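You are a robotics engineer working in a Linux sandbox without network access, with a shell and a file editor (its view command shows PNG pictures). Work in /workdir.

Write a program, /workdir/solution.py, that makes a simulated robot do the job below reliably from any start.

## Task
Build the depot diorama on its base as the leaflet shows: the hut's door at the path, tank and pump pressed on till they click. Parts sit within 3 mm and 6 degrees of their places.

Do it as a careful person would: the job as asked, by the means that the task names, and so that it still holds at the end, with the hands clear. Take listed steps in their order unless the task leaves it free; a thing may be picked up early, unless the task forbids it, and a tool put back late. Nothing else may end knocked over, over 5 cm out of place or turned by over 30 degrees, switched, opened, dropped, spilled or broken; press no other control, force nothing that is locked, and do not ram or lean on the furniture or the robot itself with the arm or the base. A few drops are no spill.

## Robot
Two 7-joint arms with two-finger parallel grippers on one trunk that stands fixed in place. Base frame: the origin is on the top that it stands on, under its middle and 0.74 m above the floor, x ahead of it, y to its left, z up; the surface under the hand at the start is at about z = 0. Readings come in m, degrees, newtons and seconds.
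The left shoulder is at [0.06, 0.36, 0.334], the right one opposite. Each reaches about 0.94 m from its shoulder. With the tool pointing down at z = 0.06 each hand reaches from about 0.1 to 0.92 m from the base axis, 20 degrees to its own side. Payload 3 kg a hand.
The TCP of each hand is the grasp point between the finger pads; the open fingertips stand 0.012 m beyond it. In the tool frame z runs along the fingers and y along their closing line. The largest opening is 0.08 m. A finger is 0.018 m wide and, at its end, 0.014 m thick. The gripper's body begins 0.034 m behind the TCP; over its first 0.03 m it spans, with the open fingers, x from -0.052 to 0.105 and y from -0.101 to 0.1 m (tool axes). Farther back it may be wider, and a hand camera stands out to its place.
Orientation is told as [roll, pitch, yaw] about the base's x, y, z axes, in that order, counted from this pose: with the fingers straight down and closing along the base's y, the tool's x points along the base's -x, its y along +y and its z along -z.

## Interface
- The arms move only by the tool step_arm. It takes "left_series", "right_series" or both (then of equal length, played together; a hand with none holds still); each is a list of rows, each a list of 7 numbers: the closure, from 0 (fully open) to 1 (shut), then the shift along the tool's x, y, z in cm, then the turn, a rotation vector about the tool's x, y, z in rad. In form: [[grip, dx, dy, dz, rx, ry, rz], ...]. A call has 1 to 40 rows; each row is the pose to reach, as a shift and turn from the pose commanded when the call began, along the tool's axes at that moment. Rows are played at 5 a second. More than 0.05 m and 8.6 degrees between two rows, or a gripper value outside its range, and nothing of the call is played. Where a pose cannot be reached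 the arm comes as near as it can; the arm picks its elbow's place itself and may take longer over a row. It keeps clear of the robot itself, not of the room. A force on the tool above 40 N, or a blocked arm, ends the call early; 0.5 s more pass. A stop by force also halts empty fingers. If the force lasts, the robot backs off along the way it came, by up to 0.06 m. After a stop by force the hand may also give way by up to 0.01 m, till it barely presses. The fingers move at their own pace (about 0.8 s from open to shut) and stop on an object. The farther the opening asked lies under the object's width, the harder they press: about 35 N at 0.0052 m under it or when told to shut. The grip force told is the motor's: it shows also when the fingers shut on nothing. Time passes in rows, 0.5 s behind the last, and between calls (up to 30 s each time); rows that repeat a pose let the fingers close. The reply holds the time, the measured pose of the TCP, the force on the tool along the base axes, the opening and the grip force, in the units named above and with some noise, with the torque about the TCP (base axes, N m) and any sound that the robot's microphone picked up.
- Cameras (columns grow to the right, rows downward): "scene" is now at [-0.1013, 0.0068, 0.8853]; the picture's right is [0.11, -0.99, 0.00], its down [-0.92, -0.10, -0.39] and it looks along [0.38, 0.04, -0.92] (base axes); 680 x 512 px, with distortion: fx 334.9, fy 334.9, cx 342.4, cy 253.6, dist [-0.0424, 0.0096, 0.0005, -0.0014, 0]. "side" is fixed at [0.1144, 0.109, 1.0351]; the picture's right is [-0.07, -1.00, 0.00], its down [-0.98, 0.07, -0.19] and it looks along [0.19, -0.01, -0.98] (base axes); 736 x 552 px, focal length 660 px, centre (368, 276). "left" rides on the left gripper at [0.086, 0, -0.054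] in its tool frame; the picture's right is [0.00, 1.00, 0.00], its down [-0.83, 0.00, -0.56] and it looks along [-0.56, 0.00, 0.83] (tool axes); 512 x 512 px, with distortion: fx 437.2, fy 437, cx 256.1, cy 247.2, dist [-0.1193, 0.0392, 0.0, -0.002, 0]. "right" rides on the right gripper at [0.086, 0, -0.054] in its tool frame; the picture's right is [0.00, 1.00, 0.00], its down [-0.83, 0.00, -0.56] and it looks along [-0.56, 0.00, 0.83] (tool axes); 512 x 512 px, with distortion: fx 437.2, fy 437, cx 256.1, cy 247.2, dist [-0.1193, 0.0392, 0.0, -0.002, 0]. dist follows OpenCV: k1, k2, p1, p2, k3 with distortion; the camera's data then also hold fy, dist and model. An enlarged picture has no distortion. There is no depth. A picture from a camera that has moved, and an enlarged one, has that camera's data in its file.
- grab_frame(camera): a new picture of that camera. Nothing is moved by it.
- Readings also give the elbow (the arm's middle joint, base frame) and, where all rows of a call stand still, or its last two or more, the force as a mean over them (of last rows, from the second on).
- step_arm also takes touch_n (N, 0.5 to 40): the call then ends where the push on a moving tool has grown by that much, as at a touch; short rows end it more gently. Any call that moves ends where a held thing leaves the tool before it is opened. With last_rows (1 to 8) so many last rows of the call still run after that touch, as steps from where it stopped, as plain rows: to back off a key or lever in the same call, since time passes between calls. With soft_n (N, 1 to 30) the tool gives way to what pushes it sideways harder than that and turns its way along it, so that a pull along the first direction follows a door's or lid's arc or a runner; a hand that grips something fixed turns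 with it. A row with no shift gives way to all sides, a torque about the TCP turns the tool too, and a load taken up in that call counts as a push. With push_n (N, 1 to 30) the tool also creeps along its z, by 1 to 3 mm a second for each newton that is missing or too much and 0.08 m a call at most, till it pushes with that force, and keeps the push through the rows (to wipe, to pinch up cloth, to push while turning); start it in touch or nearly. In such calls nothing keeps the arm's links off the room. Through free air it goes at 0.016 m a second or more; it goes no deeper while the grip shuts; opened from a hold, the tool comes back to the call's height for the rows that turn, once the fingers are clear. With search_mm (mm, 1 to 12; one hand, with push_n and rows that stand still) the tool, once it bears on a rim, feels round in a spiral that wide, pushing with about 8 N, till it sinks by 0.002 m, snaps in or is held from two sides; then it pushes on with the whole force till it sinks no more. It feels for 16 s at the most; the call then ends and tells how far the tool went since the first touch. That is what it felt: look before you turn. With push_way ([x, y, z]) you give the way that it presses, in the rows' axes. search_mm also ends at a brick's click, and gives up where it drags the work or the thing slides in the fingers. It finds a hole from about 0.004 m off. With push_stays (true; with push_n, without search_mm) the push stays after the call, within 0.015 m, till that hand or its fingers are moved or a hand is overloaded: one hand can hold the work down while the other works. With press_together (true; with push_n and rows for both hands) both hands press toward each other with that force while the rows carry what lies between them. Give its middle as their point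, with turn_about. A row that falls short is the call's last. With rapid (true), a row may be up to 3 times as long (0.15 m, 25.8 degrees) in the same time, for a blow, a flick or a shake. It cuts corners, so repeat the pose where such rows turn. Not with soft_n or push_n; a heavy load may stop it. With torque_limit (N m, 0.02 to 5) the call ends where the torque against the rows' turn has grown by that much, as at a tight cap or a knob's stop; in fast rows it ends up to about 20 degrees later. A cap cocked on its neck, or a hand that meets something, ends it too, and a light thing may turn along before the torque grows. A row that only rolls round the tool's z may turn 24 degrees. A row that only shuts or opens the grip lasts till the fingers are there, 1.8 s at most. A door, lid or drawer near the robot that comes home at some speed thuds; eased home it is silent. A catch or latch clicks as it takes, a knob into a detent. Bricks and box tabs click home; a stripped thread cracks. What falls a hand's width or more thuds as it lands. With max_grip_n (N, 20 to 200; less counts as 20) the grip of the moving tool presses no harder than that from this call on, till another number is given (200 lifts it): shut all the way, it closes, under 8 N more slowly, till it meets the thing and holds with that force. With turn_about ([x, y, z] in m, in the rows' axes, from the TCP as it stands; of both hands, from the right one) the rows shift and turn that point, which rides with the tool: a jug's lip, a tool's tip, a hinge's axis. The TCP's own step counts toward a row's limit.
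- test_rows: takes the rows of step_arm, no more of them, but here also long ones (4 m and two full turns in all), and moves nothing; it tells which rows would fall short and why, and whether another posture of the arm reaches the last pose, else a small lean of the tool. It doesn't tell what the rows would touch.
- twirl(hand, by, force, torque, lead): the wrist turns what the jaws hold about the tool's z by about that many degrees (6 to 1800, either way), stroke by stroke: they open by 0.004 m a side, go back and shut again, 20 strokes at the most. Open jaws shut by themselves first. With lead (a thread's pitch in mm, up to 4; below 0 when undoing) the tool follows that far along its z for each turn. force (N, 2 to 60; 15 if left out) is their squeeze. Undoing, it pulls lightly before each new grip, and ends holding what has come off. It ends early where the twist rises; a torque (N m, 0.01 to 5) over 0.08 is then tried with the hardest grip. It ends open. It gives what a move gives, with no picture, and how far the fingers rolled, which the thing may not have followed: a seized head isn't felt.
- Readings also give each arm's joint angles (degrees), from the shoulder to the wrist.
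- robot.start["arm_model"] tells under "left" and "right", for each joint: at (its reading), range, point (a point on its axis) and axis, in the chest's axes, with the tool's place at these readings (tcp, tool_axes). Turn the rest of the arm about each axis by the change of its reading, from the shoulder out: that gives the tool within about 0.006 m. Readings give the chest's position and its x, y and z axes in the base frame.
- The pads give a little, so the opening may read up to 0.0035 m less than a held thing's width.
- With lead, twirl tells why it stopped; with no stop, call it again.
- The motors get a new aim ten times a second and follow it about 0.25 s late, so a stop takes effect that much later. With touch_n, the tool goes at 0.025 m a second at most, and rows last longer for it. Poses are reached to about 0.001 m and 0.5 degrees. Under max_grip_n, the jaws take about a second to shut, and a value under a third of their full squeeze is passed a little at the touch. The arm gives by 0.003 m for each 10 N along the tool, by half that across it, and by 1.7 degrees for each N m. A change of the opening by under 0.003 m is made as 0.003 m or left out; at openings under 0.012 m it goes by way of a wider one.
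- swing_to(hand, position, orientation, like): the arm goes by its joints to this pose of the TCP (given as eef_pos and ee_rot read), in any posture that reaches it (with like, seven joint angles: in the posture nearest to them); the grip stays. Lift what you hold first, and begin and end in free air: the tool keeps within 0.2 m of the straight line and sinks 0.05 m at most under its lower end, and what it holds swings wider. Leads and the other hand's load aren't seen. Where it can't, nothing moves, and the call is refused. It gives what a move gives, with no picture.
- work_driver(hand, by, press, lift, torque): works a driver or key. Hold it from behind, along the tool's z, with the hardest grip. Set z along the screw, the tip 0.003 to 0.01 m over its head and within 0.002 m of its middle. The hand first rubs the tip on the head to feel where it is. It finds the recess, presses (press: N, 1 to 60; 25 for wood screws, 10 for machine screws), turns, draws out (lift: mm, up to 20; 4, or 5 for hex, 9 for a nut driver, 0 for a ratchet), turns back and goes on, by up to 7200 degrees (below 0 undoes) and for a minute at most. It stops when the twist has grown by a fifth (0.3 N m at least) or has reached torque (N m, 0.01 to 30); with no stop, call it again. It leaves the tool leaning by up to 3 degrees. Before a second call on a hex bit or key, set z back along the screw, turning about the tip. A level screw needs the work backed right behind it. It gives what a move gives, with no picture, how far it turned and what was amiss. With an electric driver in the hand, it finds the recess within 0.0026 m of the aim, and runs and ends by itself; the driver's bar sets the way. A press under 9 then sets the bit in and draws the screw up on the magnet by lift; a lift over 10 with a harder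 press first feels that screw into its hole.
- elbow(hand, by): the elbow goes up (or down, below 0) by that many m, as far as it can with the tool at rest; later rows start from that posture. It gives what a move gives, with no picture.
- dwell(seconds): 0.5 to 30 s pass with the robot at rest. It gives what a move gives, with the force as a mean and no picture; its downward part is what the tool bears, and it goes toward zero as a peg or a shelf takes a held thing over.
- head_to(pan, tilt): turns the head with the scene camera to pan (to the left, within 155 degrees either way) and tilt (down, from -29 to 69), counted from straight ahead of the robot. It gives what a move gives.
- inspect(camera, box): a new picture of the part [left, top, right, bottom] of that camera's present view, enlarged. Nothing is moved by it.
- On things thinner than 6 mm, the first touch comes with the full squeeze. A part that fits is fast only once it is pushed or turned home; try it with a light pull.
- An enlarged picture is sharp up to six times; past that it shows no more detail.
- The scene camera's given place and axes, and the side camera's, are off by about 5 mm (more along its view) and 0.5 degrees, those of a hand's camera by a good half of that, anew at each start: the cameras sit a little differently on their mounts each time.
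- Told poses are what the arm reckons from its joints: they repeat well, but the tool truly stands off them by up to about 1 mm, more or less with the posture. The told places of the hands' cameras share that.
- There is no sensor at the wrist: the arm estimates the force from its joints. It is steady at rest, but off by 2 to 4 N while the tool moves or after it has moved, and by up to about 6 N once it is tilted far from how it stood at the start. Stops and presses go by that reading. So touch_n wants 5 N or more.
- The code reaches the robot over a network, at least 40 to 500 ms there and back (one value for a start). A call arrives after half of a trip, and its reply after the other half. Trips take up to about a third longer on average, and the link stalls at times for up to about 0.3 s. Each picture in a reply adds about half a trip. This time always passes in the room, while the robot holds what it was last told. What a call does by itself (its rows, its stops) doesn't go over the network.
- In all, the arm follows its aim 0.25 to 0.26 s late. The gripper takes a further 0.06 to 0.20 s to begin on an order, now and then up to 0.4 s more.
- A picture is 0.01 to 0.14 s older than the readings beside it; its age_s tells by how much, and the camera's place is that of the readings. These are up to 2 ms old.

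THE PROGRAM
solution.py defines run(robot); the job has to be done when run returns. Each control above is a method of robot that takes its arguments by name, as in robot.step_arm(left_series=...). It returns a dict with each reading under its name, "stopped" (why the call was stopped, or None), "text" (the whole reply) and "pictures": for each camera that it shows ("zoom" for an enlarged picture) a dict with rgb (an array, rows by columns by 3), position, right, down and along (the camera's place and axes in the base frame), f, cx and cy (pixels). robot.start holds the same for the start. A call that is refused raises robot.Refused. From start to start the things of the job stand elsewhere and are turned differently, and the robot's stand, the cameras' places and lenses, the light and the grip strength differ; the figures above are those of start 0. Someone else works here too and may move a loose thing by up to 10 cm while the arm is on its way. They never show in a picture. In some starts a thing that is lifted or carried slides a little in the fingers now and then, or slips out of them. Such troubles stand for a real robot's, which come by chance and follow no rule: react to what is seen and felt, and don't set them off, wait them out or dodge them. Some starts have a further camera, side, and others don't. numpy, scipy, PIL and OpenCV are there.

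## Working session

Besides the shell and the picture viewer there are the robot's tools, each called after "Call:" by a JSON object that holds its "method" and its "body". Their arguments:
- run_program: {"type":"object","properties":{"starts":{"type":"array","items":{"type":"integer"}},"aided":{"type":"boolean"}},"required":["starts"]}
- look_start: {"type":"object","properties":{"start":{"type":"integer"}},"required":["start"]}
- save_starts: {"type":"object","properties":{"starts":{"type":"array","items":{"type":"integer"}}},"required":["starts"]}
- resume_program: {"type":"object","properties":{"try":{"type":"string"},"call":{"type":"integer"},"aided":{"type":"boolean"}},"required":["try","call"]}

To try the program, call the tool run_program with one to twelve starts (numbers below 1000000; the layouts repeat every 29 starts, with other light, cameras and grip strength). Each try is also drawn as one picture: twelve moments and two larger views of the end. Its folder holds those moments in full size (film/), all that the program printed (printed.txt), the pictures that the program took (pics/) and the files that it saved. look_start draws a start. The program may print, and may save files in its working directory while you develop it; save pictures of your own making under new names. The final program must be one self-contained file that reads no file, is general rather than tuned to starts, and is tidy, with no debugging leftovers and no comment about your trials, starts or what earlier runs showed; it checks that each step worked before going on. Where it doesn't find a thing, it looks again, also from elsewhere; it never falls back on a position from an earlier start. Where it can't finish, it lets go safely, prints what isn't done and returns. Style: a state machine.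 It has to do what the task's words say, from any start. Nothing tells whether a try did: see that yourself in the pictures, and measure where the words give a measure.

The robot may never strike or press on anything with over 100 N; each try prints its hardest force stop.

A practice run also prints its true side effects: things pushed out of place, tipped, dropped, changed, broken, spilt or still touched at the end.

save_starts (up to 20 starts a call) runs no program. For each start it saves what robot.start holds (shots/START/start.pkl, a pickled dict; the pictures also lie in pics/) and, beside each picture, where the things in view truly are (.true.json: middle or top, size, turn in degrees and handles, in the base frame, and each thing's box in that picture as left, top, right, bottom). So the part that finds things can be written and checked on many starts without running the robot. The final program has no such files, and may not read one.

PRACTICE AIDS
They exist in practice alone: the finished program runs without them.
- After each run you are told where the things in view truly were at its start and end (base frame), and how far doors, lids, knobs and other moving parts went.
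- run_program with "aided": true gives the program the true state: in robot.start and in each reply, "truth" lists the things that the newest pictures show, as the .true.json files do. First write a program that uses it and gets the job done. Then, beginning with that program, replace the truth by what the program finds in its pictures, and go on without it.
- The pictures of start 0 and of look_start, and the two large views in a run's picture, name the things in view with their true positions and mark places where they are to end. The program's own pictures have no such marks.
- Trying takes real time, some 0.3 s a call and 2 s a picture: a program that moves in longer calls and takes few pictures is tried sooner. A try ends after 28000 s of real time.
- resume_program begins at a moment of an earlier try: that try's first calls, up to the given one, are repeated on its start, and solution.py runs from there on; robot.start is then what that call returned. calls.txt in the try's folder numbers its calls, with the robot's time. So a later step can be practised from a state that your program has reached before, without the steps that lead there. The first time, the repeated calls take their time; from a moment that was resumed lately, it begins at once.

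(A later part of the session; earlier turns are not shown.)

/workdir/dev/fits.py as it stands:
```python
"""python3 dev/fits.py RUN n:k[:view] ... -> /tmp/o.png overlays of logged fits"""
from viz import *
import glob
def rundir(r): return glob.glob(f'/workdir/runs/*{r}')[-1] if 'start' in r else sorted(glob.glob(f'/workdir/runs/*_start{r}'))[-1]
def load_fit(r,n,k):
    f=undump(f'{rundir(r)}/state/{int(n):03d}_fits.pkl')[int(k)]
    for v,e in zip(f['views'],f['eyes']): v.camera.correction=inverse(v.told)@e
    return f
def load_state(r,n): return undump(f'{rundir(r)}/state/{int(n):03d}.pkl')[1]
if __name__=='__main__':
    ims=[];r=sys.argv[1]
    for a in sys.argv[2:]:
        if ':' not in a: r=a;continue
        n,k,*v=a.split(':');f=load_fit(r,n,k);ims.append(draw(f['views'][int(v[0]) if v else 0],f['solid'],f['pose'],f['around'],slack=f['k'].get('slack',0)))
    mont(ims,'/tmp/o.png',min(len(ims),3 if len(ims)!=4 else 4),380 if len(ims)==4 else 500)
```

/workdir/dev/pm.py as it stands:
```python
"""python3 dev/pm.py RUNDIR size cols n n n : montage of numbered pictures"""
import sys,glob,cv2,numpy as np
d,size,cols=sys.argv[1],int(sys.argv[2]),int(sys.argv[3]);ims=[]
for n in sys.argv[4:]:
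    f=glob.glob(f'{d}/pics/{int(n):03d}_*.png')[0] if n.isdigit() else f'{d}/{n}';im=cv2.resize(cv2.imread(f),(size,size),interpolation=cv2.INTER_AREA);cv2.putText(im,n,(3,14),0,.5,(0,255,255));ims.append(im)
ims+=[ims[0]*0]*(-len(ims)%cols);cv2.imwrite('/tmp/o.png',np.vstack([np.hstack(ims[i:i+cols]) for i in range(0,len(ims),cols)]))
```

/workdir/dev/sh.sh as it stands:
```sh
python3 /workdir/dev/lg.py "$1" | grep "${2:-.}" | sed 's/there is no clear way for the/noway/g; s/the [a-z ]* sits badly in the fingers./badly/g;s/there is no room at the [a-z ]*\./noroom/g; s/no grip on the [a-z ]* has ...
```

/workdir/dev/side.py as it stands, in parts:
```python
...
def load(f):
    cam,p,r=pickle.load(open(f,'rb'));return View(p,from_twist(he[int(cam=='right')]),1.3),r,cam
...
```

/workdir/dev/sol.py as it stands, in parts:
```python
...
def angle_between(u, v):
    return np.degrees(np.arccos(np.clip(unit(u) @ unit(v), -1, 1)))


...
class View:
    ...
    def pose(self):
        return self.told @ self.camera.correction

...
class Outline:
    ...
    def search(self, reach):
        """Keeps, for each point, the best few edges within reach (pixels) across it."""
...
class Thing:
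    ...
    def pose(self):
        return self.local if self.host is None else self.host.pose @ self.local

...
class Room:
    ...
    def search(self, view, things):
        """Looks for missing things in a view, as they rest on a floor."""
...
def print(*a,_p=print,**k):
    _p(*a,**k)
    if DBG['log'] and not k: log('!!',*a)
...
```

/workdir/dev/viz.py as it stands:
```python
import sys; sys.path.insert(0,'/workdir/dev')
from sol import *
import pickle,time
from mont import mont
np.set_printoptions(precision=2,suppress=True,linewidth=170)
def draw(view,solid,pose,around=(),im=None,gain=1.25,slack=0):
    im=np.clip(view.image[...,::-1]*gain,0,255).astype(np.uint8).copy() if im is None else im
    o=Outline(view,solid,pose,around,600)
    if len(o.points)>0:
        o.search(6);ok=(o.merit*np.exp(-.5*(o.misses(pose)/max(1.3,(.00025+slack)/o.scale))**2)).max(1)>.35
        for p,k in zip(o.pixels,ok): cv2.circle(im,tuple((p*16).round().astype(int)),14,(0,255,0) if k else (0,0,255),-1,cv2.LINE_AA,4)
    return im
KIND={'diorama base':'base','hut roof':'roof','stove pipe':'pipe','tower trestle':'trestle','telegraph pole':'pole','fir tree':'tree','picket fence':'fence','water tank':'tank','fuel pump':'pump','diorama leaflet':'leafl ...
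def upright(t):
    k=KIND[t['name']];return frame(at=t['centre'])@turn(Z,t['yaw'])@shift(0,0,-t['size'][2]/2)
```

View /tmp/o.png

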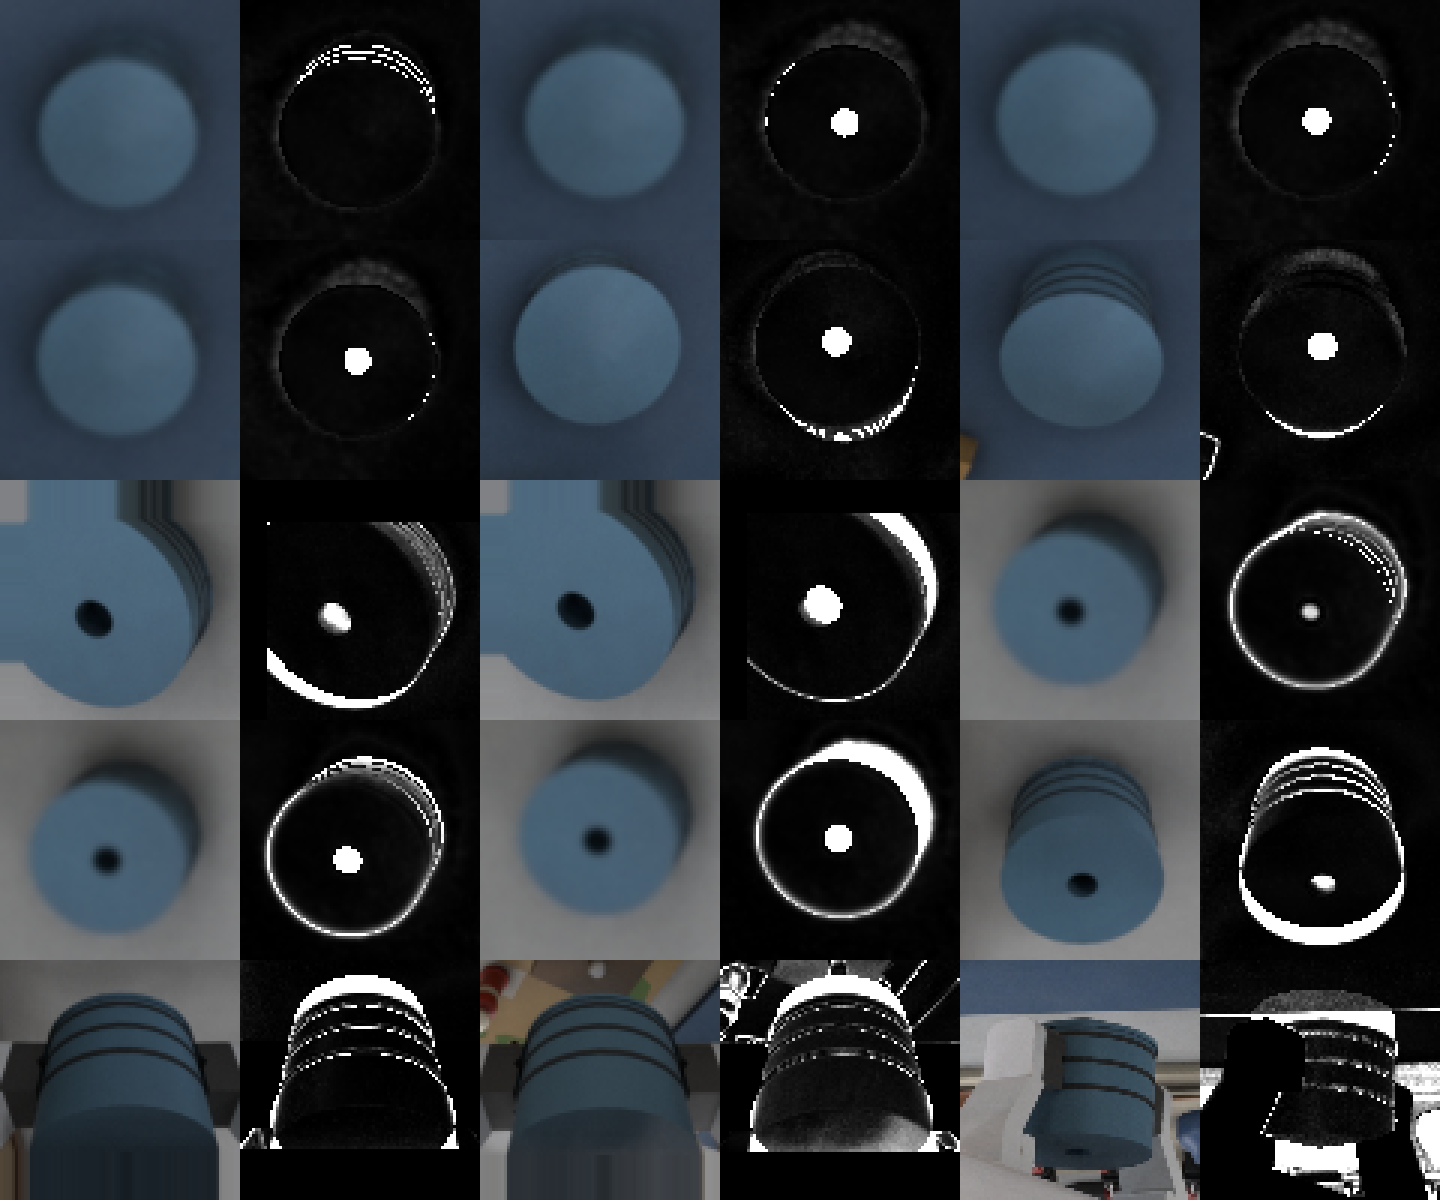

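```bash
cd /workdir && W=700 sh dev/sh.sh 27 | head -12; rm -f /tmp/o.png; cd dev; python3 pm.py ../runs/025_start27 700 2 film/00_0s.png film/$(ls ../runs/025_start27/film | tail -1)
```

```text
[4] t=47 LOCATE: l11.7/0/0 REST[10] l0.4/2/0 ![14]close on the window wall. l0.2/2/0 ![19]close on the window wall. l0.5/15/15 ![24]close on the window wall. l0.8/16/15 ![29]close on the window wall. l1.0/15/15 ![33]moved r6.8/13/21 ![37]noroom r2.9/8/8 REST[45]
[47] t=213 LOCATE: l0.3/0/0 sf0.1  [0.3 0.2 0.2] 
[58] t=262 LOCATE: r8.4/34/33 ![61]close on the window wall. l2.0/0/0 ![65]moved r7.9/1/15 ![71]noway right arm. ![73]noway right arm. W[77][-1.2 0.6 0.5] OFFER[80] l3.6/45/7 W[86][0.9 -0.4 -0.5] S sf-0.0  [0.4 -0.4 0.2] 
[94] t=439 LOCATE: ![94]notthere ![97]nogrip l0.2/45/7 ![100]nogrip l0.2/45/7 ![103]nogrip l0.2/45/7
[106] t=468 LOCATE: l0.3/0/0 sf-0.0  [0.6 -0.2 0.5] 
[117] t=508 LOCATE: ![118]nogrip l0.2/0/0 ![121]nogrip l0.2/0/0 ![124]nogrip l0.2/0/0
[127] t=518 LOCATE: ![128]nogrip l0.2/0/0 ![131]nogrip l0.2/0/0 ![134]nogrip l0.2/0/0
[137] t=518 LOCATE: l1.2/15/15 sf-1.3  [0.5 -1.5 0.7] 
[148] t=566 LOCATE: l0.7/15/15 sf0.5  [0.2 0.6 0.4] 
[159] t=605 LOCATE: r7.5/15/30 OFFER[165] l6.7/95/37 W[171][1.4 -0.3 -0.4] sf-2.0  [0.1 -2.3 0.1] 
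[179] t=690 LOCATE: r7.2/36/78 OFFER[185] l1.8/61/15 W[191][1.1 0.1 -0.8] sf0.3  [0.2 0.3 0.8] 
[199] t=802 LOCATE: l0.5/8/8 W[205][-5.2 -0.4 11.9] sf-0.4  [0.4 0.1 0.2] 
```

View /tmp/o.png

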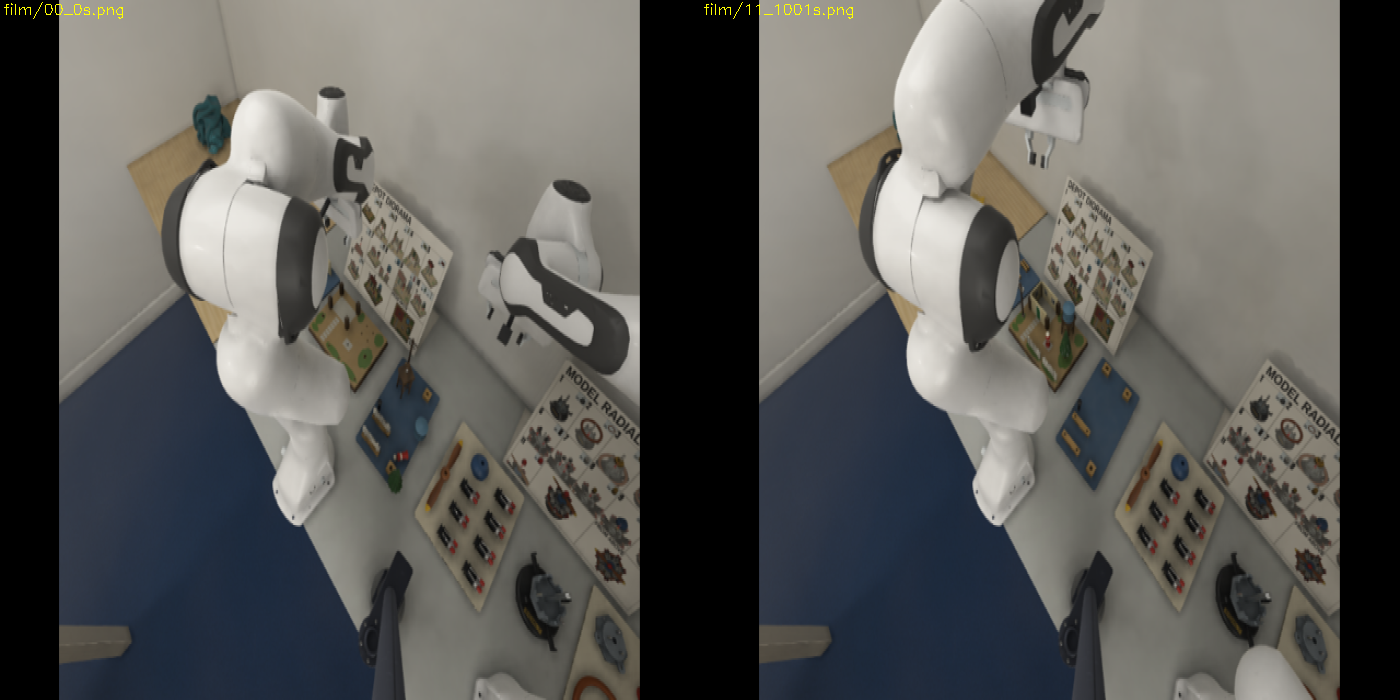

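```bash
cd /workdir && python3 dev/lg.py 27 1-14 | grep -v "fitted \(fence\|pole\|pump\|tank\|tree\|trestle\|pipe\|yard\)\|swing_to" | cut -c1-150 | head -150; cat dev/top.py
```

```text
[1] SURVEY call=0 t=0 cpu=1
 fit#0 fitted base q=0.70 n=325 d=[-0.05 -1.33 -0.15] [0.13 0.06 2.33]
 fit#1 fitted base q=0.69 n=323 d=[-0.18 2.06 0.13] [0.15 0.1 -0.95]
 fit#2 fitted base q=0.19 n=449 d=[4.59 -2.93 -1.49] [-0.2 0.23 0.79]
 fit#3 fitted base q=0.13 n=439 d=[-1.26 -1.56 -0.17] [-0.1 -0.06 0.12]
 fit#9 fitted leaflet q=0.77 n=275 d=[-2.93 -5.38 4.16] [0.23 1.3 1.22]
 fit#10 fitted leaflet q=0.78 n=274 d=[-3.56 -9.88 3.86] [0.3 1.34 -1.95]
 6 inspect {'camera': 'scene', 'box': [211, 242, 516, 472]} {'2.16 times; it has an f, cx and cy of its own': ''}
 fit#12 fitted base q=0.80 n=200 d=[-1.53 -1.44 1.72] [0.19 0.02 0.25]
 fit#14 fitted window wall q=0.25 n=162 d=[-1.92 -1.24 0.14] [-0.01 0.03 -1.12]
 fit#15 fitted window wall q=0.31 n=190 d=[-0.72 -1.34 0.09] [-0.69 -3.73 -1.18]
 fit#16 fitted window wall q=0.32 n=187 d=[-1.86 -1.47 6.67] [-1.05 -7.43 -1.05]
 fit#17 fitted window wall q=0.25 n=158 d=[-1.91 -1.18 -0.01] [-0.04 0.06 -1.19]
 fit#18 fitted window wall q=0.31 n=191 d=[-1.22 -0.84 -2.6] [-0.01 -7.54 -0.91]
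 fit#19 fitted window wall q=0.35 n=207 d=[-0.97 -1.26 5.6] [-0.51 -3.82 -1.06]
 fit#20 fitted window wall q=0.23 n=138 d=[-1.58 0.3 -0.76] [-0.02 -0. -0.97]
 fit#21 fitted window wall q=0.29 n=167 d=[-2.68 0.67 -1.62] [-3.18 0.38 -0.79]
 fit#22 fitted window wall q=0.12 n=156 d=[-5.16 -5.05 5.66] [1.8 -1.66 -2.82]
 fit#23 fitted window wall q=0.23 n=138 d=[-0.95 2.62 -1.5] [0. -0.12 3.72]
 fit#24 fitted window wall q=0.20 n=166 d=[-2.75 2.55 -2.84] [1.37 -1.38 3.32]
 fit#25 fitted window wall q=0.29 n=171 d=[-3.82 2.75 4.64] [-3.42 -1.18 3.94]
 fit#26 fitted window wall q=0.16 n=158 d=[-0.07 0.79 -1.66] [0.08 0.15 -9.86]
 fit#27 fitted window wall q=0.21 n=188 d=[0.17 0.6 -1.72] [1.11 1.99 -9.42]
 fit#28 fitted window wall q=0.22 n=203 d=[-0.93 0.65 5.36] [1.07 0.16 -9.47]
 fit#29 fitted window wall q=0.17 n=163 d=[0.11 1.05 -1.71] [0.1 0.18 -9.96]
 fit#30 fitted window wall q=0.25 n=202 d=[-1.12 -0.01 -0.41] [0.29 0.28 -9.85]
 fit#31 fitted window wall q=0.19 n=207 d=[-0.95 2.02 5.96] [-0.3 0.55 -4.58]
 fit#32 fitted window wall q=0.10 n=113 d=[-1.04 -1.08 -0.57] [0.06 -0.02 5.62]
 fit#33 fitted window wall q=0.07 n=112 d=[-4.39 0. -1.92] [4.34 -0.55 0.44]
 fit#34 fitted window wall q=0.09 n=129 d=[-1.34 1.89 -1.04] [0.36 0.01 2.45]
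 fit#35 fitted end wall q=0.32 n=117 d=[1.59 0.6 0.64] [0.01 0.09 -6.14]
 fit#36 fitted end wall q=0.32 n=116 d=[0.57 0.94 -0.21] [-3.56 1.2 -5.65]
 fit#37 fitted end wall q=0.26 n=104 d=[-0.68 0.75 7.02] [2.08 0.78 -7.1]
 fit#38 fitted end wall q=0.32 n=115 d=[1.47 0.62 0.62] [-0.09 0.07 -5.97]
 fit#39 fitted end wall q=0.23 n=115 d=[0.27 0.38 -0.37] [1.87 0.56 -7.13]
 fit#40 fitted end wall q=0.32 n=115 d=[-0.1 0.71 7.22] [-3.3 2.17 -5.62]
 fit#41 fitted end wall q=0.33 n=122 d=[0.2 1.43 0.71] [-0.07 -0.49 -5.65]
 fit#42 fitted end wall q=0.33 n=122 d=[-0.58 1.64 0.04] [-1.51 -7.21 -6.11]
 fit#43 fitted end wall q=0.26 n=109 d=[-0.55 1.71 6.54] [-0.68 -0.71 -6.04]
 fit#44 fitted end wall q=0.21 n=102 d=[-6.59 5.86 -1.37] [-0.01 -0.11 -15.15]
 fit#45 fitted end wall q=0.25 n=94 d=[-6.9 5.81 -1.46] [-0.61 -0.06 -15.11]
 fit#46 fitted end wall q=0.23 n=125 d=[-3.72 5.51 5.24] [0.74 0.6 -5.67]
 fit#47 fitted end wall q=0.22 n=102 d=[3.21 -0.26 1.91] [0.26 -0.09 2.06]
 fit#48 fitted end wall q=0.26 n=99 d=[4.5 -0.6 3.25] [1.12 1.97 -4.83]
 fit#49 fitted end wall q=0.25 n=102 d=[-1.25 -0.15 -0.13] [1.13 0.11 2.35]
 fit#50 fitted end wall q=0.14 n=137 d=[1.2 -2.38 0.3] [0.15 -0.02 -13.04]
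 fit#51 fitted end wall q=0.17 n=132 d=[0.86 -1.83 0.31] [-0.76 4.31 -13.55]
 fit#52 fitted end wall q=0.11 n=133 d=[-1.07 0.72 5.94] [1.64 -0.69 -4.38]
 fit#53 fitted end wall q=0.14 n=136 d=[0.65 -3.15 -0.26] [0.06 0.04 -11.67]
 fit#54 fitted end wall q=0.13 n=133 d=[1.82 -2.19 0.3] [0.79 1.99 -14.51]
 fit#55 fitted end wall q=0.15 n=136 d=[-0.35 -2.1 5.89] [0.86 -0.56 -11.93]
 fit#56 fitted end wall q=0.32 n=117 d=[1.59 0.6 0.64] [0.01 0.09 -6.14]
 fit#57 fitted end wall q=0.32 n=116 d=[0.57 0.94 -0.21] [-3.56 1.2 -5.65]
 fit#58 fitted end wall q=0.26 n=104 d=[-0.68 0.75 7.02] [2.08 0.78 -7.1]
 fit#59 fitted end wall q=0.32 n=115 d=[1.47 0.62 0.62] [-0.09 0.07 -5.97]
 fit#60 fitted end wall q=0.23 n=115 d=[0.27 0.38 -0.37] [1.87 0.56 -7.13]
 fit#61 fitted end wall q=0.32 n=115 d=[-0.1 0.71 7.22] [-3.3 2.17 -5.62]
 fit#62 fitted end wall q=0.33 n=122 d=[0.2 1.43 0.71] [-0.07 -0.49 -5.65]
 fit#63 fitted end wall q=0.33 n=122 d=[-0.58 1.64 0.04] [-1.51 -7.21 -6.11]
 fit#64 fitted end wall q=0.26 n=109 d=[-0.55 1.71 6.54] [-0.68 -0.71 -6.04]
 fit#65 fitted end wall q=0.21 n=102 d=[-6.59 5.86 -1.37] [-0.01 -0.11 -15.15]
 fit#66 fitted end wall q=0.25 n=94 d=[-6.9 5.81 -1.46] [-0.61 -0.06 -15.11]
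 fit#67 fitted end wall q=0.23 n=125 d=[-3.72 5.51 5.24] [0.74 0.6 -5.67]
 fit#68 fitted end wall q=0.22 n=102 d=[3.21 -0.26 1.91] [0.26 -0.09 2.06]
 fit#69 fitted end wall q=0.26 n=99 d=[4.5 -0.6 3.25] [1.12 1.97 -4.83]
 fit#70 fitted end wall q=0.25 n=102 d=[-1.25 -0.15 -0.13] [1.13 0.11 2.35]
 fit#71 fitted end wall q=0.14 n=137 d=[1.2 -2.38 0.3] [0.15 -0.02 -13.04]
 fit#72 fitted end wall q=0.17 n=132 d=[0.86 -1.83 0.31] [-0.76 4.31 -13.55]
 fit#73 fitted end wall q=0.11 n=133 d=[-1.07 0.72 5.94] [1.64 -0.69 -4.38]
 fit#74 fitted end wall q=0.14 n=136 d=[0.65 -3.15 -0.26] [0.06 0.04 -11.67]
 fit#75 fitted end wall q=0.13 n=133 d=[1.82 -2.19 0.3] [0.79 1.99 -14.51]
 fit#76 fitted end wall q=0.15 n=136 d=[-0.35 -2.1 5.89] [0.86 -0.56 -11.93]
 fit#77 fitted door wall q=0.25 n=158 d=[-1.52 -0.5 -1.68] [0.06 0.1 -1.03]
 fit#78 fitted door wall q=0.33 n=186 d=[-2.24 -0.44 -2.67] [1.39 -3.55 -1.4]
 fit#79 fitted door wall q=0.22 n=158 d=[-8.26 0. 3.8] [-0.61 0.98 -0.25]
 fit#80 fitted door wall q=0.24 n=157 d=[-2.17 -0.56 -0.23] [-0.07 0.12 -1.22]
 fit#81 fitted door wall q=0.29 n=185 d=[-0.71 -0.75 -0.6] [-0.57 -4.11 -1.08]
 fit#82 fitted door wall q=0.35 n=196 d=[-1.66 -0.6 5.22] [-0.66 -7.28 -0.97]
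 fit#83 fitted door wall q=0.21 n=149 d=[3.8 -0.2 1.49] [0.31 -0.01 -0.59]
 fit#84 fitted door wall q=0.25 n=142 d=[4.97 -0.62 3.71] [1.06 1.03 -5.19]
 fit#85 fitted door wall q=0.20 n=158 d=[0.75 -0.8 0.94] [1.45 1.39 -4.94]
 fit#86 fitted door wall q=0.22 n=150 d=[3.33 0.97 2.1] [0.18 0.09 -10.11]
 fit#87 fitted door wall q=0.22 n=140 d=[7.69 1.46 4.09] [0.6 0.61 -9.78]
 fit#88 fitted door wall q=0.21 n=155 d=[0.01 0.56 0.75] [1.16 -1.84 -8.87]
 fit#89 fitted door wall q=0.22 n=170 d=[0.02 -1.74 -0.06] [0.08 0.18 -6.22]
 fit#90 fitted door wall q=0.23 n=162 d=[0.35 -1.69 0.16] [0.61 2.5 -5.81]
 fit#91 fitted door wall q=0.22 n=171 d=[-4.14 -1.41 6.21] [-0.11 0.09 -6.08]
 fit#92 fitted roof q=0.36 n=332 d=[-4.66 3.43 0.47] [-1.02 -1.61 -5.95]
 fit#93 fitted roof q=0.35 n=332 d=[-5.25 3.41 -0.14] [-1.41 -0.33 -5.93]
 fit#94 fitted roof q=0.26 n=292 d=[1.16 1.38 2.43] [1.95 -0.88 1.94]
 fit#95 fitted roof q=0.27 n=293 d=[0.74 1.14 2.95] [1.87 -0.7 1.89]
 fit#96 fitted roof q=0.13 n=255 d=[-1.34 1.34 0.12] [3.3 1.38 -2.32]
 fit#97 fitted roof q=0.14 n=329 d=[-1.62 -0.07 0.53] [-0.38 -0.84 -0.16]
 fit#98 fitted roof q=0.14 n=362 d=[-1.13 0.29 0.24] [0.84 -0.26 -0.02]
 7 inspect {'camera': 'scene', 'box': [152, 185, 377, 355]} {'2.97 times; it has an f, cx and cy of its own': ''}
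 fit#108 fitted base q=0.86 n=298 d=[-0.14 -0.63 0.15] [0.16 0.13 -0.06]
 fit#109 fitted hut board q=0.04 n=77 d=[2.8 4.18 1.66] [-0.13 0.29 0.66]
 fit#110 fitted hut board q=0.05 n=97 d=[-0.65 1.28 0.08] [-0.04 -0. -0.74]
 fit#111 fitted hut board q=0.07 n=97 d=[4.84 -3.8 -2.03] [-0.08 0.05 -0.67]
 fit#112 fitted window wall q=0.12 n=81 d=[-0.17 -1.75 -2.3] [0.02 -0.34 1.14]
 fit#113 fitted window wall q=0.15 n=81 d=[5.59 -1.6 -0.11] [-2.02 3.45 -4.93]
 fit#114 fitted window wall q=0.19 n=85 d=[3.74 -1.4 -0.91] [-1.88 -4.06 -10.14]
 fit#115 fitted window wall q=0.45 n=109 d=[2.33 3.62 4.3] [-0.31 -0.32 10.31]
 fit#116 fitted window wall q=0.28 n=84 d=[-0.67 -0.63 -0.11] [3.22 -0.85 -2.85]
 fit#117 fitted window wall q=0.40 n=109 d=[-0.28 4.95 4.22] [-2.12 -5.6 10.62]
 fit#118 fitted window wall q=0.45 n=99 d=[3.45 1.92 4.75] [-0.03 -0.27 13.78]
 fit#119 fitted window wall q=0.26 n=108 d=[2.15 -1.89 0.65] [-1.47 -4.05 -3.64]
 fit#120 fitted window wall q=0.42 n=102 d=[1.06 3.48 4.81] [-1.99 -5.65 14.44]
 fit#121 fitted end wall q=0.14 n=74 d=[-0.3 0.91 0.97] [-0.1 -0.33 6.5]
 fit#122 fitted end wall q=0.21 n=77 d=[1.56 -0.59 -0.21] [-0.47 3.92 5.7]
 fit#123 fitted end wall q=0.13 n=71 d=[0.36 0.59 1.51] [-0.79 -4.19 -1.09]
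 fit#124 fitted end wall q=0.74 n=43 d=[1.88 -1.31 -1.33] [-0.12 0.12 -9.58]
 fit#125 fitted end wall q=0.76 n=46 d=[3.21 -2.04 1.21] [0.92 5.58 -8.48]
 fit#126 fitted end wall q=0.79 n=41 d=[-1.21 -4.06 -5.72] [-7.27 -0.03 -13.69]
 fit#127 fitted end wall q=0.77 n=40 d=[0.13 1.27 -0.49] [-0.28 0.17 -0.45]
 fit#128 fitted end wall q=0.74 n=49 d=[1.81 0.44 1.34] [0.99 5.68 0.67]
 fit#129 fitted end wall q=0.82 n=41 d=[-2.32 -0.3 -4.04] [-6.65 -1.6 -4.06]
 fit#130 fitted end wall q=0.46 n=28 d=[-0.27 2.68 1.88] [-0.11 0.29 -3.29]
 fit#131 fitted end wall q=0.51 n=26 d=[-1.13 2.29 0.52] [-1.79 2.04 -3.2]
 fit#132 fitted end wall q=0.54 n=40 d=[-5.64 -2.86 5.6] [1.35 0.83 -3.4]
 fit#133 fitted end wall q=0.14 n=74 d=[-0.3 0.91 0.97] [-0.1 -0.33 6.5]
 fit#134 fitted end wall q=0.21 n=77 d=[1.56 -0.59 -0.21] [-0.47 3.92 5.7]
 fit#135 fitted end wall q=0.13 n=71 d=[0.36 0.59 1.51] [-0.79 -4.19 -1.09]
 fit#136 fitted door wall q=0.27 n=66 d=[0.11 -0.17 -0.23] [-0.04 -0.43 -8.22]
 fit#137 fitted door wall q=0.32 n=68 d=[0.64 -0.62 -0.15] [0.04 -0.37 -8.38]
 fit#138 fitted door wall q=0.24 n=56 d=[-0.68 -2.15 -2.28] [0.53 -1.06 -7.1]
 fit#139 fitted roof q=0.52 n=41 d=[9.37 -0.55 0.56] [-0.93 -6.71 9.67]
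 fit#140 fitted roof q=0.42 n=78 d=[4.26 -2.64 -2.23] [-2.03 -0.5 -4.]
 fit#141 fitted roof q=0.11 n=63 d=[0.94 2.71 2.75] [1.25 -0.13 -6.62]
 fit#142 fitted roof q=0.17 n=117 d=[0.19 -2.47 -2.58] [0.6 -0.89 4.7]
 fit#143 fitted roof q=0.16 n=130 d=[0.53 1.14 0.45] [1.19 -2. 9.84]
 8 inspect {'camera': 'scene', 'box': [301, 193, 537, 370]} {'2.82 times; it has an f, cx and cy of its own': ''}
 fit#145 fitted base q=0.84 n=306 d=[0.12 0.02 -0.02] [0.02 0.1 -0.02]
 fit#147 fitted leaflet q=0.73 n=327 d=[-5.9 -4.67 4.39] [-0.25 1.53 0.39]
 fit#148 fitted window wall q=0.23 n=177 d=[-0.56 0.18 -0.73] [-0.11 0.15 3.69]
 fit#149 fitted window wall q=0.28 n=219 d=[-1.26 0.36 -1.27] [-4.45 2.35 3.75]
 fit#150 fitted window wall q=0.21 n=199 d=[-2.95 0.5 5.72] [3.31 -0.37 3.51]
 fit#151 fitted window wall q=0.19 n=178 d=[-0.29 1.47 -0.84] [-0.64 0.07 0.92]
 fit#152 fitted window wall q=0.17 n=221 d=[-1.73 1.42 -1.87] [-0.5 0.02 0.42]
 fit#153 fitted window wall q=0.16 n=223 d=[-2.01 1.38 5.62] [-7.1 2.43 1.01]
 fit#154 fitted window wall q=0.06 n=184 d=[0.43 -0.29 0.16] [0.11 0.07 5.14]
 fit#155 fitted window wall q=0.06 n=146 d=[-5.67 2.95 -2.53] [3. -1.76 -2.72]
 fit#156 fitted window wall q=0.07 n=183 d=[1.24 2.29 0.61] [-0.32 3.38 3.04]
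 fit#157 fitted end wall q=0.32 n=151 d=[0.85 -0.25 0.35] [-0.19 0.07 -1.18]
 fit#158 fitted end wall q=0.24 n=133 d=[-0.5 -0.34 -0.56] [3.58 -0.27 -1.53]
 fit#159 fitted end wall q=0.31 n=151 d=[-1.5 -0.15 6.79] [-5.02 0.31 -1.15]
 fit#160 fitted end wall q=0.32 n=151 d=[0.96 -0.24 0.3] [-0.14 0.1 -1.24]
 fit#161 fitted end wall q=0.32 n=150 d=[-0.8 0.05 -0.53] [-5.27 -0.42 -1.24]
 fit#162 fitted end wall q=0.25 n=136 d=[-1.35 0.09 6.78] [3.55 0.02 -1.55]
 fit#163 fitted end wall q=0.23 n=131 d=[5.32 1. 3.09] [0.38 0.19 -9.27]
"""python3 top.py START:n ... : top view of the obstacles round the part -> /tmp/o.png"""
from fits import *
def top(b,m=None,size=400,span=.5):
    p=b.planner();c=b.part.centre;im=np.full((size,size,3),255,np.uint8)
    px=lambda P:np.c_[size/2-(P[:,1]-c[1])*size/span,size/2-(P[:,0]-c[0])*size/span].astype(int)
    for t in b.room.floors:
        h=t.solid.high;cv2.polylines(im,[px(apply(t.pose,[[h[0],h[1],0],[h[0],-h[1],0],[-h[0],-h[1],0],[-h[0],h[1],0]]))],True,(0,150,0))
    P=p.obstacles.near(c,.5);P=P[np.argsort(P[:,2])]
    for q,z in zip(px(P),P[:,2]): cv2.circle(im,tuple(map(int,q)),1,(int(min(z/.15,1)*255),0,int(255-min(z/.15,1)*255)),-1)
    for q in px(apply(b.part.pose,b.part.solid.skin)): cv2.circle(im,tuple(map(int,q)),1,(230,170,0),-1)
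    if m:
        a,e=px(np.array([apply(s.tool,TIP_LENGTH*Z) for s in (m.take,m.leave)]));cv2.arrowedLine(im,tuple(map(int,a)),tuple(map(int,e)),(0,0,0),2)
    return im
if __name__=='__main__':
    ims=[]
    for a in sys.argv[1:]:
        s,n=a.split(':');b=load_state(s,n);ims.append(top(b,b.planner().dragging()))
    mont(ims,'/tmp/o.png',min(len(ims),3),400)
```

```bash
cd /workdir/dev && cat > things.py <<'E'
"""python3 things.py START n [kinds regex]: the world model at logged states"""
from fits import *
import re
for n in sys.argv[2].split(','):
    b=load_state(sys.argv[1],n);print('--',n,b.state.name)
    for t in b.room.things:
        if re.search(sys.argv[3] if len(sys.argv)>3 else '.',t.kind):
            print(f"  {t.kind:11}",'None' if t.local is None else f"{(t.centre*1000).round()} tilt{angle_between(t.pose[:3,2],Z):.0f} yaw{np.degrees(np.arctan2(t.pose[1,0],t.pose[0,0])):.0f} blur{t.blur*1000:.1f}",''.join(k[0] for k in('seen','known','held','built') if getattr(t,k)),t.host.kind if t.host else '','<' if t is b.part else '')
E
python3 things.py 27 2,6,13,60,97,118 'wall|roof|hut'; python3 lg.py 27 1-5 | grep "hut board\|grab\|^\[" | cut -c1-100 | awk '!/q=0.[012]/' | head -30; python3 - <<'E'
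import json,glob
for f in glob.glob('/workdir/shots/27/pics/*true.json')[:4]:
    d=json.load(open(f));d=d if isinstance(d,list) else d.get('things',d)
    for t in d:
        if 'wall' in t['name'] or 'hut' in t['name']: print(f[-18:],t['name'],t['centre'],t['yaw'])
E
```

```text
-- 2 ARRANGE
  hut board   [383. 755.  10.] tilt0 yaw-98 blur5.5 s  
  window wall [508. 737.  36.] tilt0 yaw-98 blur4.0 s hut board 
  end wall    [509. 724.  28.] tilt0 yaw82 blur5.6 s  
  end wall    [457. 744.  36.] tilt0 yaw-98 blur4.0 s hut board 
  door wall   [405. 752.  36.] tilt0 yaw-98 blur4.0 s hut board 
  roof        [132. 508.  24.] tilt0 yaw129 blur5.1 s  
-- 6 REACH
  hut board   [386. 752.  10.] tilt0 yaw-98 blur2.4 sk  
  window wall [511. 735.  35.] tilt0 yaw-98 blur2.6 sk  <
  end wall    [509. 724.  28.] tilt0 yaw82 blur5.6 s  
  end wall    [460. 742.  36.] tilt1 yaw-98 blur2.5 sk  
  door wall   [408. 749.  36.] tilt0 yaw-98 blur2.4 sk  
  roof        [132. 508.  24.] tilt0 yaw129 blur5.1 s  
-- 13 REACH
  hut board   [387. 752.  10.] tilt0 yaw-98 blur2.2 sk  
  window wall [478.  48.  28.] tilt2 yaw142 blur1.9 sk  <
  end wall    [509. 724.  28.] tilt0 yaw82 blur5.6 s  
  end wall    [460. 742.  36.] tilt0 yaw-98 blur2.0 sk  
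  door wall   [408. 749.  36.] tilt0 yaw-98 blur2.4 sk  
  roof        [132. 508.  24.] tilt0 yaw129 blur5.1 s  
-- 60 REACH
  hut board   [386. 752.  10.] tilt0 yaw-98 blur1.9 sk  
  window wall [462.  27.   8.] tilt94 yaw-39 blur1.5 sk  <
  end wall    None   
  end wall    [437. 593.  52.] tilt0 yaw-4 blur1.0 skb base 
  door wall   [408. 749.  36.] tilt0 yaw-98 blur1.8 sk  
  roof        [132. 508.  24.] tilt0 yaw129 blur5.1 s  
-- 97 PLAN
  hut board   [386. 753.  10.] tilt0 yaw-98 blur3.2 sk  
  window wall [467. 541.  51.] tilt0 yaw-94 blur1.0 skb base 
  end wall    [465. 519.  52.] tilt1 yaw86 blur2.5 sk base <
  end wall    [436. 593.  52.] tilt0 yaw-4 blur1.0 skb base 
  door wall   [408. 750.  36.] tilt0 yaw-98 blur3.2 sk  
  roof        [132. 508.  24.] tilt0 yaw129 blur5.1 s  
-- 118 PLAN
  hut board   [387. 752.  10.] tilt0 yaw-98 blur1.8 sk  
  window wall [467. 540.  51.] tilt0 yaw-94 blur1.0 skb base 
  end wall    [466. 518.  52.] tilt1 yaw86 blur2.6 sk base <
  end wall    [436. 593.  52.] tilt0 yaw-4 blur1.0 skb base 
  door wall   [399. 544.  51.] tilt1 yaw86 blur1.0 skb base 
  roof        [132. 508.  24.] tilt0 yaw129 blur5.1 s  
[1] SURVEY call=0 t=0 cpu=1
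 fit#288 fitted hut board q=0.79 n=458 d=[-0.27 2.61 0.06] [-0.02 -0.04 2.12]
 fit#289 fitted hut board q=0.80 n=459 d=[-0.29 2.6 0.1] [-0.01 -0.03 -4.51]
 fit#291 fitted hut board q=0.51 n=98 d=[-3.22 3.01 -3.17] [0.04 0.08 8.51]
[2] ARRANGE call=11 t=7 cpu=37
 fit#1 fitted hut board q=0.95 n=274 d=[0.28 -1.51 1.12] [-0.02 -0.03 0.07]
[3] CHOOSE base call=13 t=47 cpu=43
[4] LOCATE call=13 t=47 cpu=43
 fit#0 fitted hut board q=0.96 n=359 d=[2.34 -1.75 -0.32] [-0.02 0.02 0.05]
[5] PLAN window wall call=15 t=55 cpu=44
000_side.true.json door wall [0.409, 0.75, 0.036] -98.0
000_side.true.json window wall [0.512, 0.735, 0.036] -98.0
000_side.true.json end wall [0.357, 0.757, 0.036] -98.0
000_side.true.json end wall [0.46, 0.742, 0.036] -98.0
000_side.true.json hut roof [0.135, 0.508, 0.024] -52.0
00_scene.true.json door wall [0.409, 0.75, 0.036] -98.0
00_scene.true.json window wall [0.512, 0.735, 0.036] -98.0
00_scene.true.json end wall [0.357, 0.757, 0.036] -98.0
00_scene.true.json end wall [0.46, 0.742, 0.036] -98.0
00_scene.true.json hut roof [0.135, 0.508, 0.024] -52.0
00_right.true.json door wall [0.409, 0.75, 0.036] -98.0
00_right.true.json window wall [0.512, 0.735, 0.036] -98.0
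00_right.true.json end wall [0.357, 0.757, 0.036] -98.0
00_right.true.json end wall [0.46, 0.742, 0.036] -98.0
00_right.true.json hut roof [0.135, 0.508, 0.024] -52.0
000_left.true.json door wall [0.409, 0.75, 0.036] -98.0
000_left.true.json window wall [0.512, 0.735, 0.036] -98.0
000_left.true.json end wall [0.357, 0.757, 0.036] -98.0
000_left.true.json end wall [0.46, 0.742, 0.036] -98.0
000_left.true.json hut roof [0.135, 0.508, 0.024] -52.0
```

```bash
cd /workdir && python3 dev/lg.py 27 5 7 12-14 17-19 24 59-61 | grep -v "fitted\|swing_to" | cut -c1-170; rm -f /tmp/o.png; python3 dev/lg.py 27 13 18 60| grep "window wall q\|^\["| cut -c1-110 | head -20
```

```text
[5] PLAN window wall call=15 t=55 cpu=44
 move rest left cost 11.7 lean 0/0 w5.2 open17 grip [39. 0. 43.] rpy[180. 0. 0.]
[7] GRASP window wall call=18 t=61 cpu=44
 19 step_arm l [515.93 773.44 92.86] F[1.3 0. 1.8] o17.8 rows3 T[-0.11 0.34 0.07] 
 20 step_arm {'touch_n': 7} l [516.53 773.84 51.36] F[1. -1. 0.] o17.8 rows9 T[0.12 0.22 0.13] 
 21 step_arm l [516.53 773.84 51.36] F[0.8 -0.7 0.4] o5.0 rows3 T[0.09 0.19 0.14] 
 22 step_arm {'touch_n': 25} l [516.53 773.54 86.46] F[0.9 1.8 -1.1] o5.0 rows7 T[-0.17 0.17 -0.29] 
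 fit#0 fit_held window wall q=0.86 n=104 d=[0.01 -0.09 -0.05] [-0.03 -0.07 0.27]
[12] PLAN window wall call=35 t=88 cpu=45
 move seat left cost 0.4 lean 2/0 w5.0 open17 grip [0. 0. 45.] rpy[180. 0. 180.]
[13] REACH window wall call=35 t=88 cpu=45
 36 step_arm l [452.72 63. 102.22] F[1.1 0.2 -0.9] o18.2 rows2 T[-0.1 0.19 -0.29] 
[14] GRASP window wall call=40 t=96 cpu=46
 41 step_arm l [479.05 49.52 87.38] F[-0.2 0.3 0.4] o18.2 rows3 T[-0.05 0.16 0.14] 
 42 step_arm {'touch_n': 7} l [479.16 48.32 44.88] F[1.6 0.2 0.1] o18.2 rows9 T[-0.18 0.17 0.11] 
 43 step_arm l [479.16 48.32 44.88] F[1.1 0.4 -1.1] o0.0 rows3 T[0.04 0.29 -0.19] 
 44 step_arm l [479.16 48.32 44.78] F[1.2 0.5 -1.1] o17.2 rows2 T[0.03 0.28 -0.19] 
!! Could not grip it and lift it: the fingers did not close on the window wall.
[17] PLAN window wall call=45 t=106 cpu=46
 move seat left cost 0.2 lean 2/0 w5.0 open17 grip [-0. 0. 45.] rpy[-180. 0. -180.]
[18] REACH window wall call=45 t=106 cpu=46
 46 step_arm l [479.46 49.82 104.28] F[2. 1.3 -1.9] o17.2 rows2 T[-0.16 0.26 -0.15] 
[19] GRASP window wall call=50 t=114 cpu=46
 51 step_arm l [479.1 49.91 86.7] F[-0.1 0.3 0.9] o17.2 rows3 T[-0.06 0.23 0.04] 
 52 step_arm {'touch_n': 7} l [478.4 48.61 44.8] F[1.1 -1.4 -0.8] o17.2 rows9 T[0.16 0.44 0.15] 
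 53 step_arm l [478.5 48.61 44.9] F[1.2 -1.2 -0.7] o0.0 rows3 T[0.14 0.46 0.15] 
 54 step_arm l [478.5 48.61 44.9] F[1.2 -1.5 -0.5] o17.2 rows2 T[0.17 0.45 0.15] 
!! Could not grip it and lift it: the fingers did not close on the window wall.
[24] GRASP window wall call=58 t=127 cpu=46
 59 step_arm l [487.34 43.14 85.52] F[1.4 -0.3 1.4] o17.2 rows3 T[-0.15 0.47 -0.01] 
 60 step_arm {'touch_n': 7} l [478.14 48.54 45.12] F[1.6 -0.4 1.] o17.2 rows9 T[-0.07 0.38 0.23] 
 61 step_arm l [478.14 48.44 44.92] F[1.6 -0.6 0.8] o0.0 rows3 T[-0.04 0.44 0.18] 
 62 step_arm l [478.14 48.44 44.82] F[1.5 -0.5 0.8] o17.2 rows2 T[-0.04 0.42 0.18] 
!! Could not grip it and lift it: the fingers did not close on the window wall.
[59] PLAN window wall call=138 t=262 cpu=59
 move offer right cost 8.4 lean 34/33 w56.0 open68 grip [36.89 -12.82 28.] rpy[90. 0. -150.]
[60] REACH window wall call=138 t=262 cpu=59
 139 step_arm r [332.53 -459.55 547.37] F[-0.7 1.3 0.1] o68.0 rows2 T[-0.17 -0.12 0.1] 
[61] GRASP window wall call=146 t=276 cpu=61
 147 step_arm r [410.67 61.72 53.23] F[-1.7 0.6 0.2] o68.0 rows3 T[-0.09 0.22 0.] 
 148 step_arm {'touch_n': 7} r [432.27 49.42 19.72] F[-5.2 -0.1 0.4] o68.0 rows9 T[-0.06 -0.2 0.05] 
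 149 step_arm r [432.27 49.42 19.23] F[-2.1 -0.6 -0.7] o0.0 rows3 T[0.02 0.12 -0.07] 
 150 step_arm r [432.07 49.42 18.83] F[-2.2 -0.8 -0.9] o67.7 rows2 T[0.01 0.13 -0.08] 
!! Could not grip it and lift it: the fingers did not close on the window wall.
[13] REACH window wall call=35 t=88 cpu=45
 fit#1 fitted window wall q=0.48 n=366 d=[-1.25 0.14 -0.] [0.81 -0.43 0.14]
 fit#2 fitted window wall q=0.17 n=487 d=[-1.29 0.91 0.12] [-0.94 -1.39 0.02]
 fit#3 fitted window wall q=0.09 n=487 d=[-0.14 2.27 0.41] [5.41 -4.25 -0.08]
[18] REACH window wall call=45 t=106 cpu=46
 fit#0 fitted window wall q=0.47 n=315 d=[-0.54 -0.36 0.06] [0.18 -0.21 0.08]
 fit#1 fitted window wall q=0.17 n=508 d=[0.48 -0.43 0.2] [-0.78 -0.7 0.12]
 fit#2 fitted window wall q=0.07 n=344 d=[0.61 1.83 0.35] [5.81 -3.1 0.16]
[60] REACH window wall call=138 t=262 cpu=59
 fit#0 fitted window wall q=0.80 n=718 d=[-0.53 0.03 -1.14] [0.2 0.07 -0.02]
 fit#1 fitted window wall q=0.80 n=718 d=[-0.36 -0.04 -4.06] [4.25 -3.13 0.27]
 fit#2 fitted window wall q=0.79 n=714 d=[-0.91 -0.13 1.98] [-3.79 3.3 -0.3]
```

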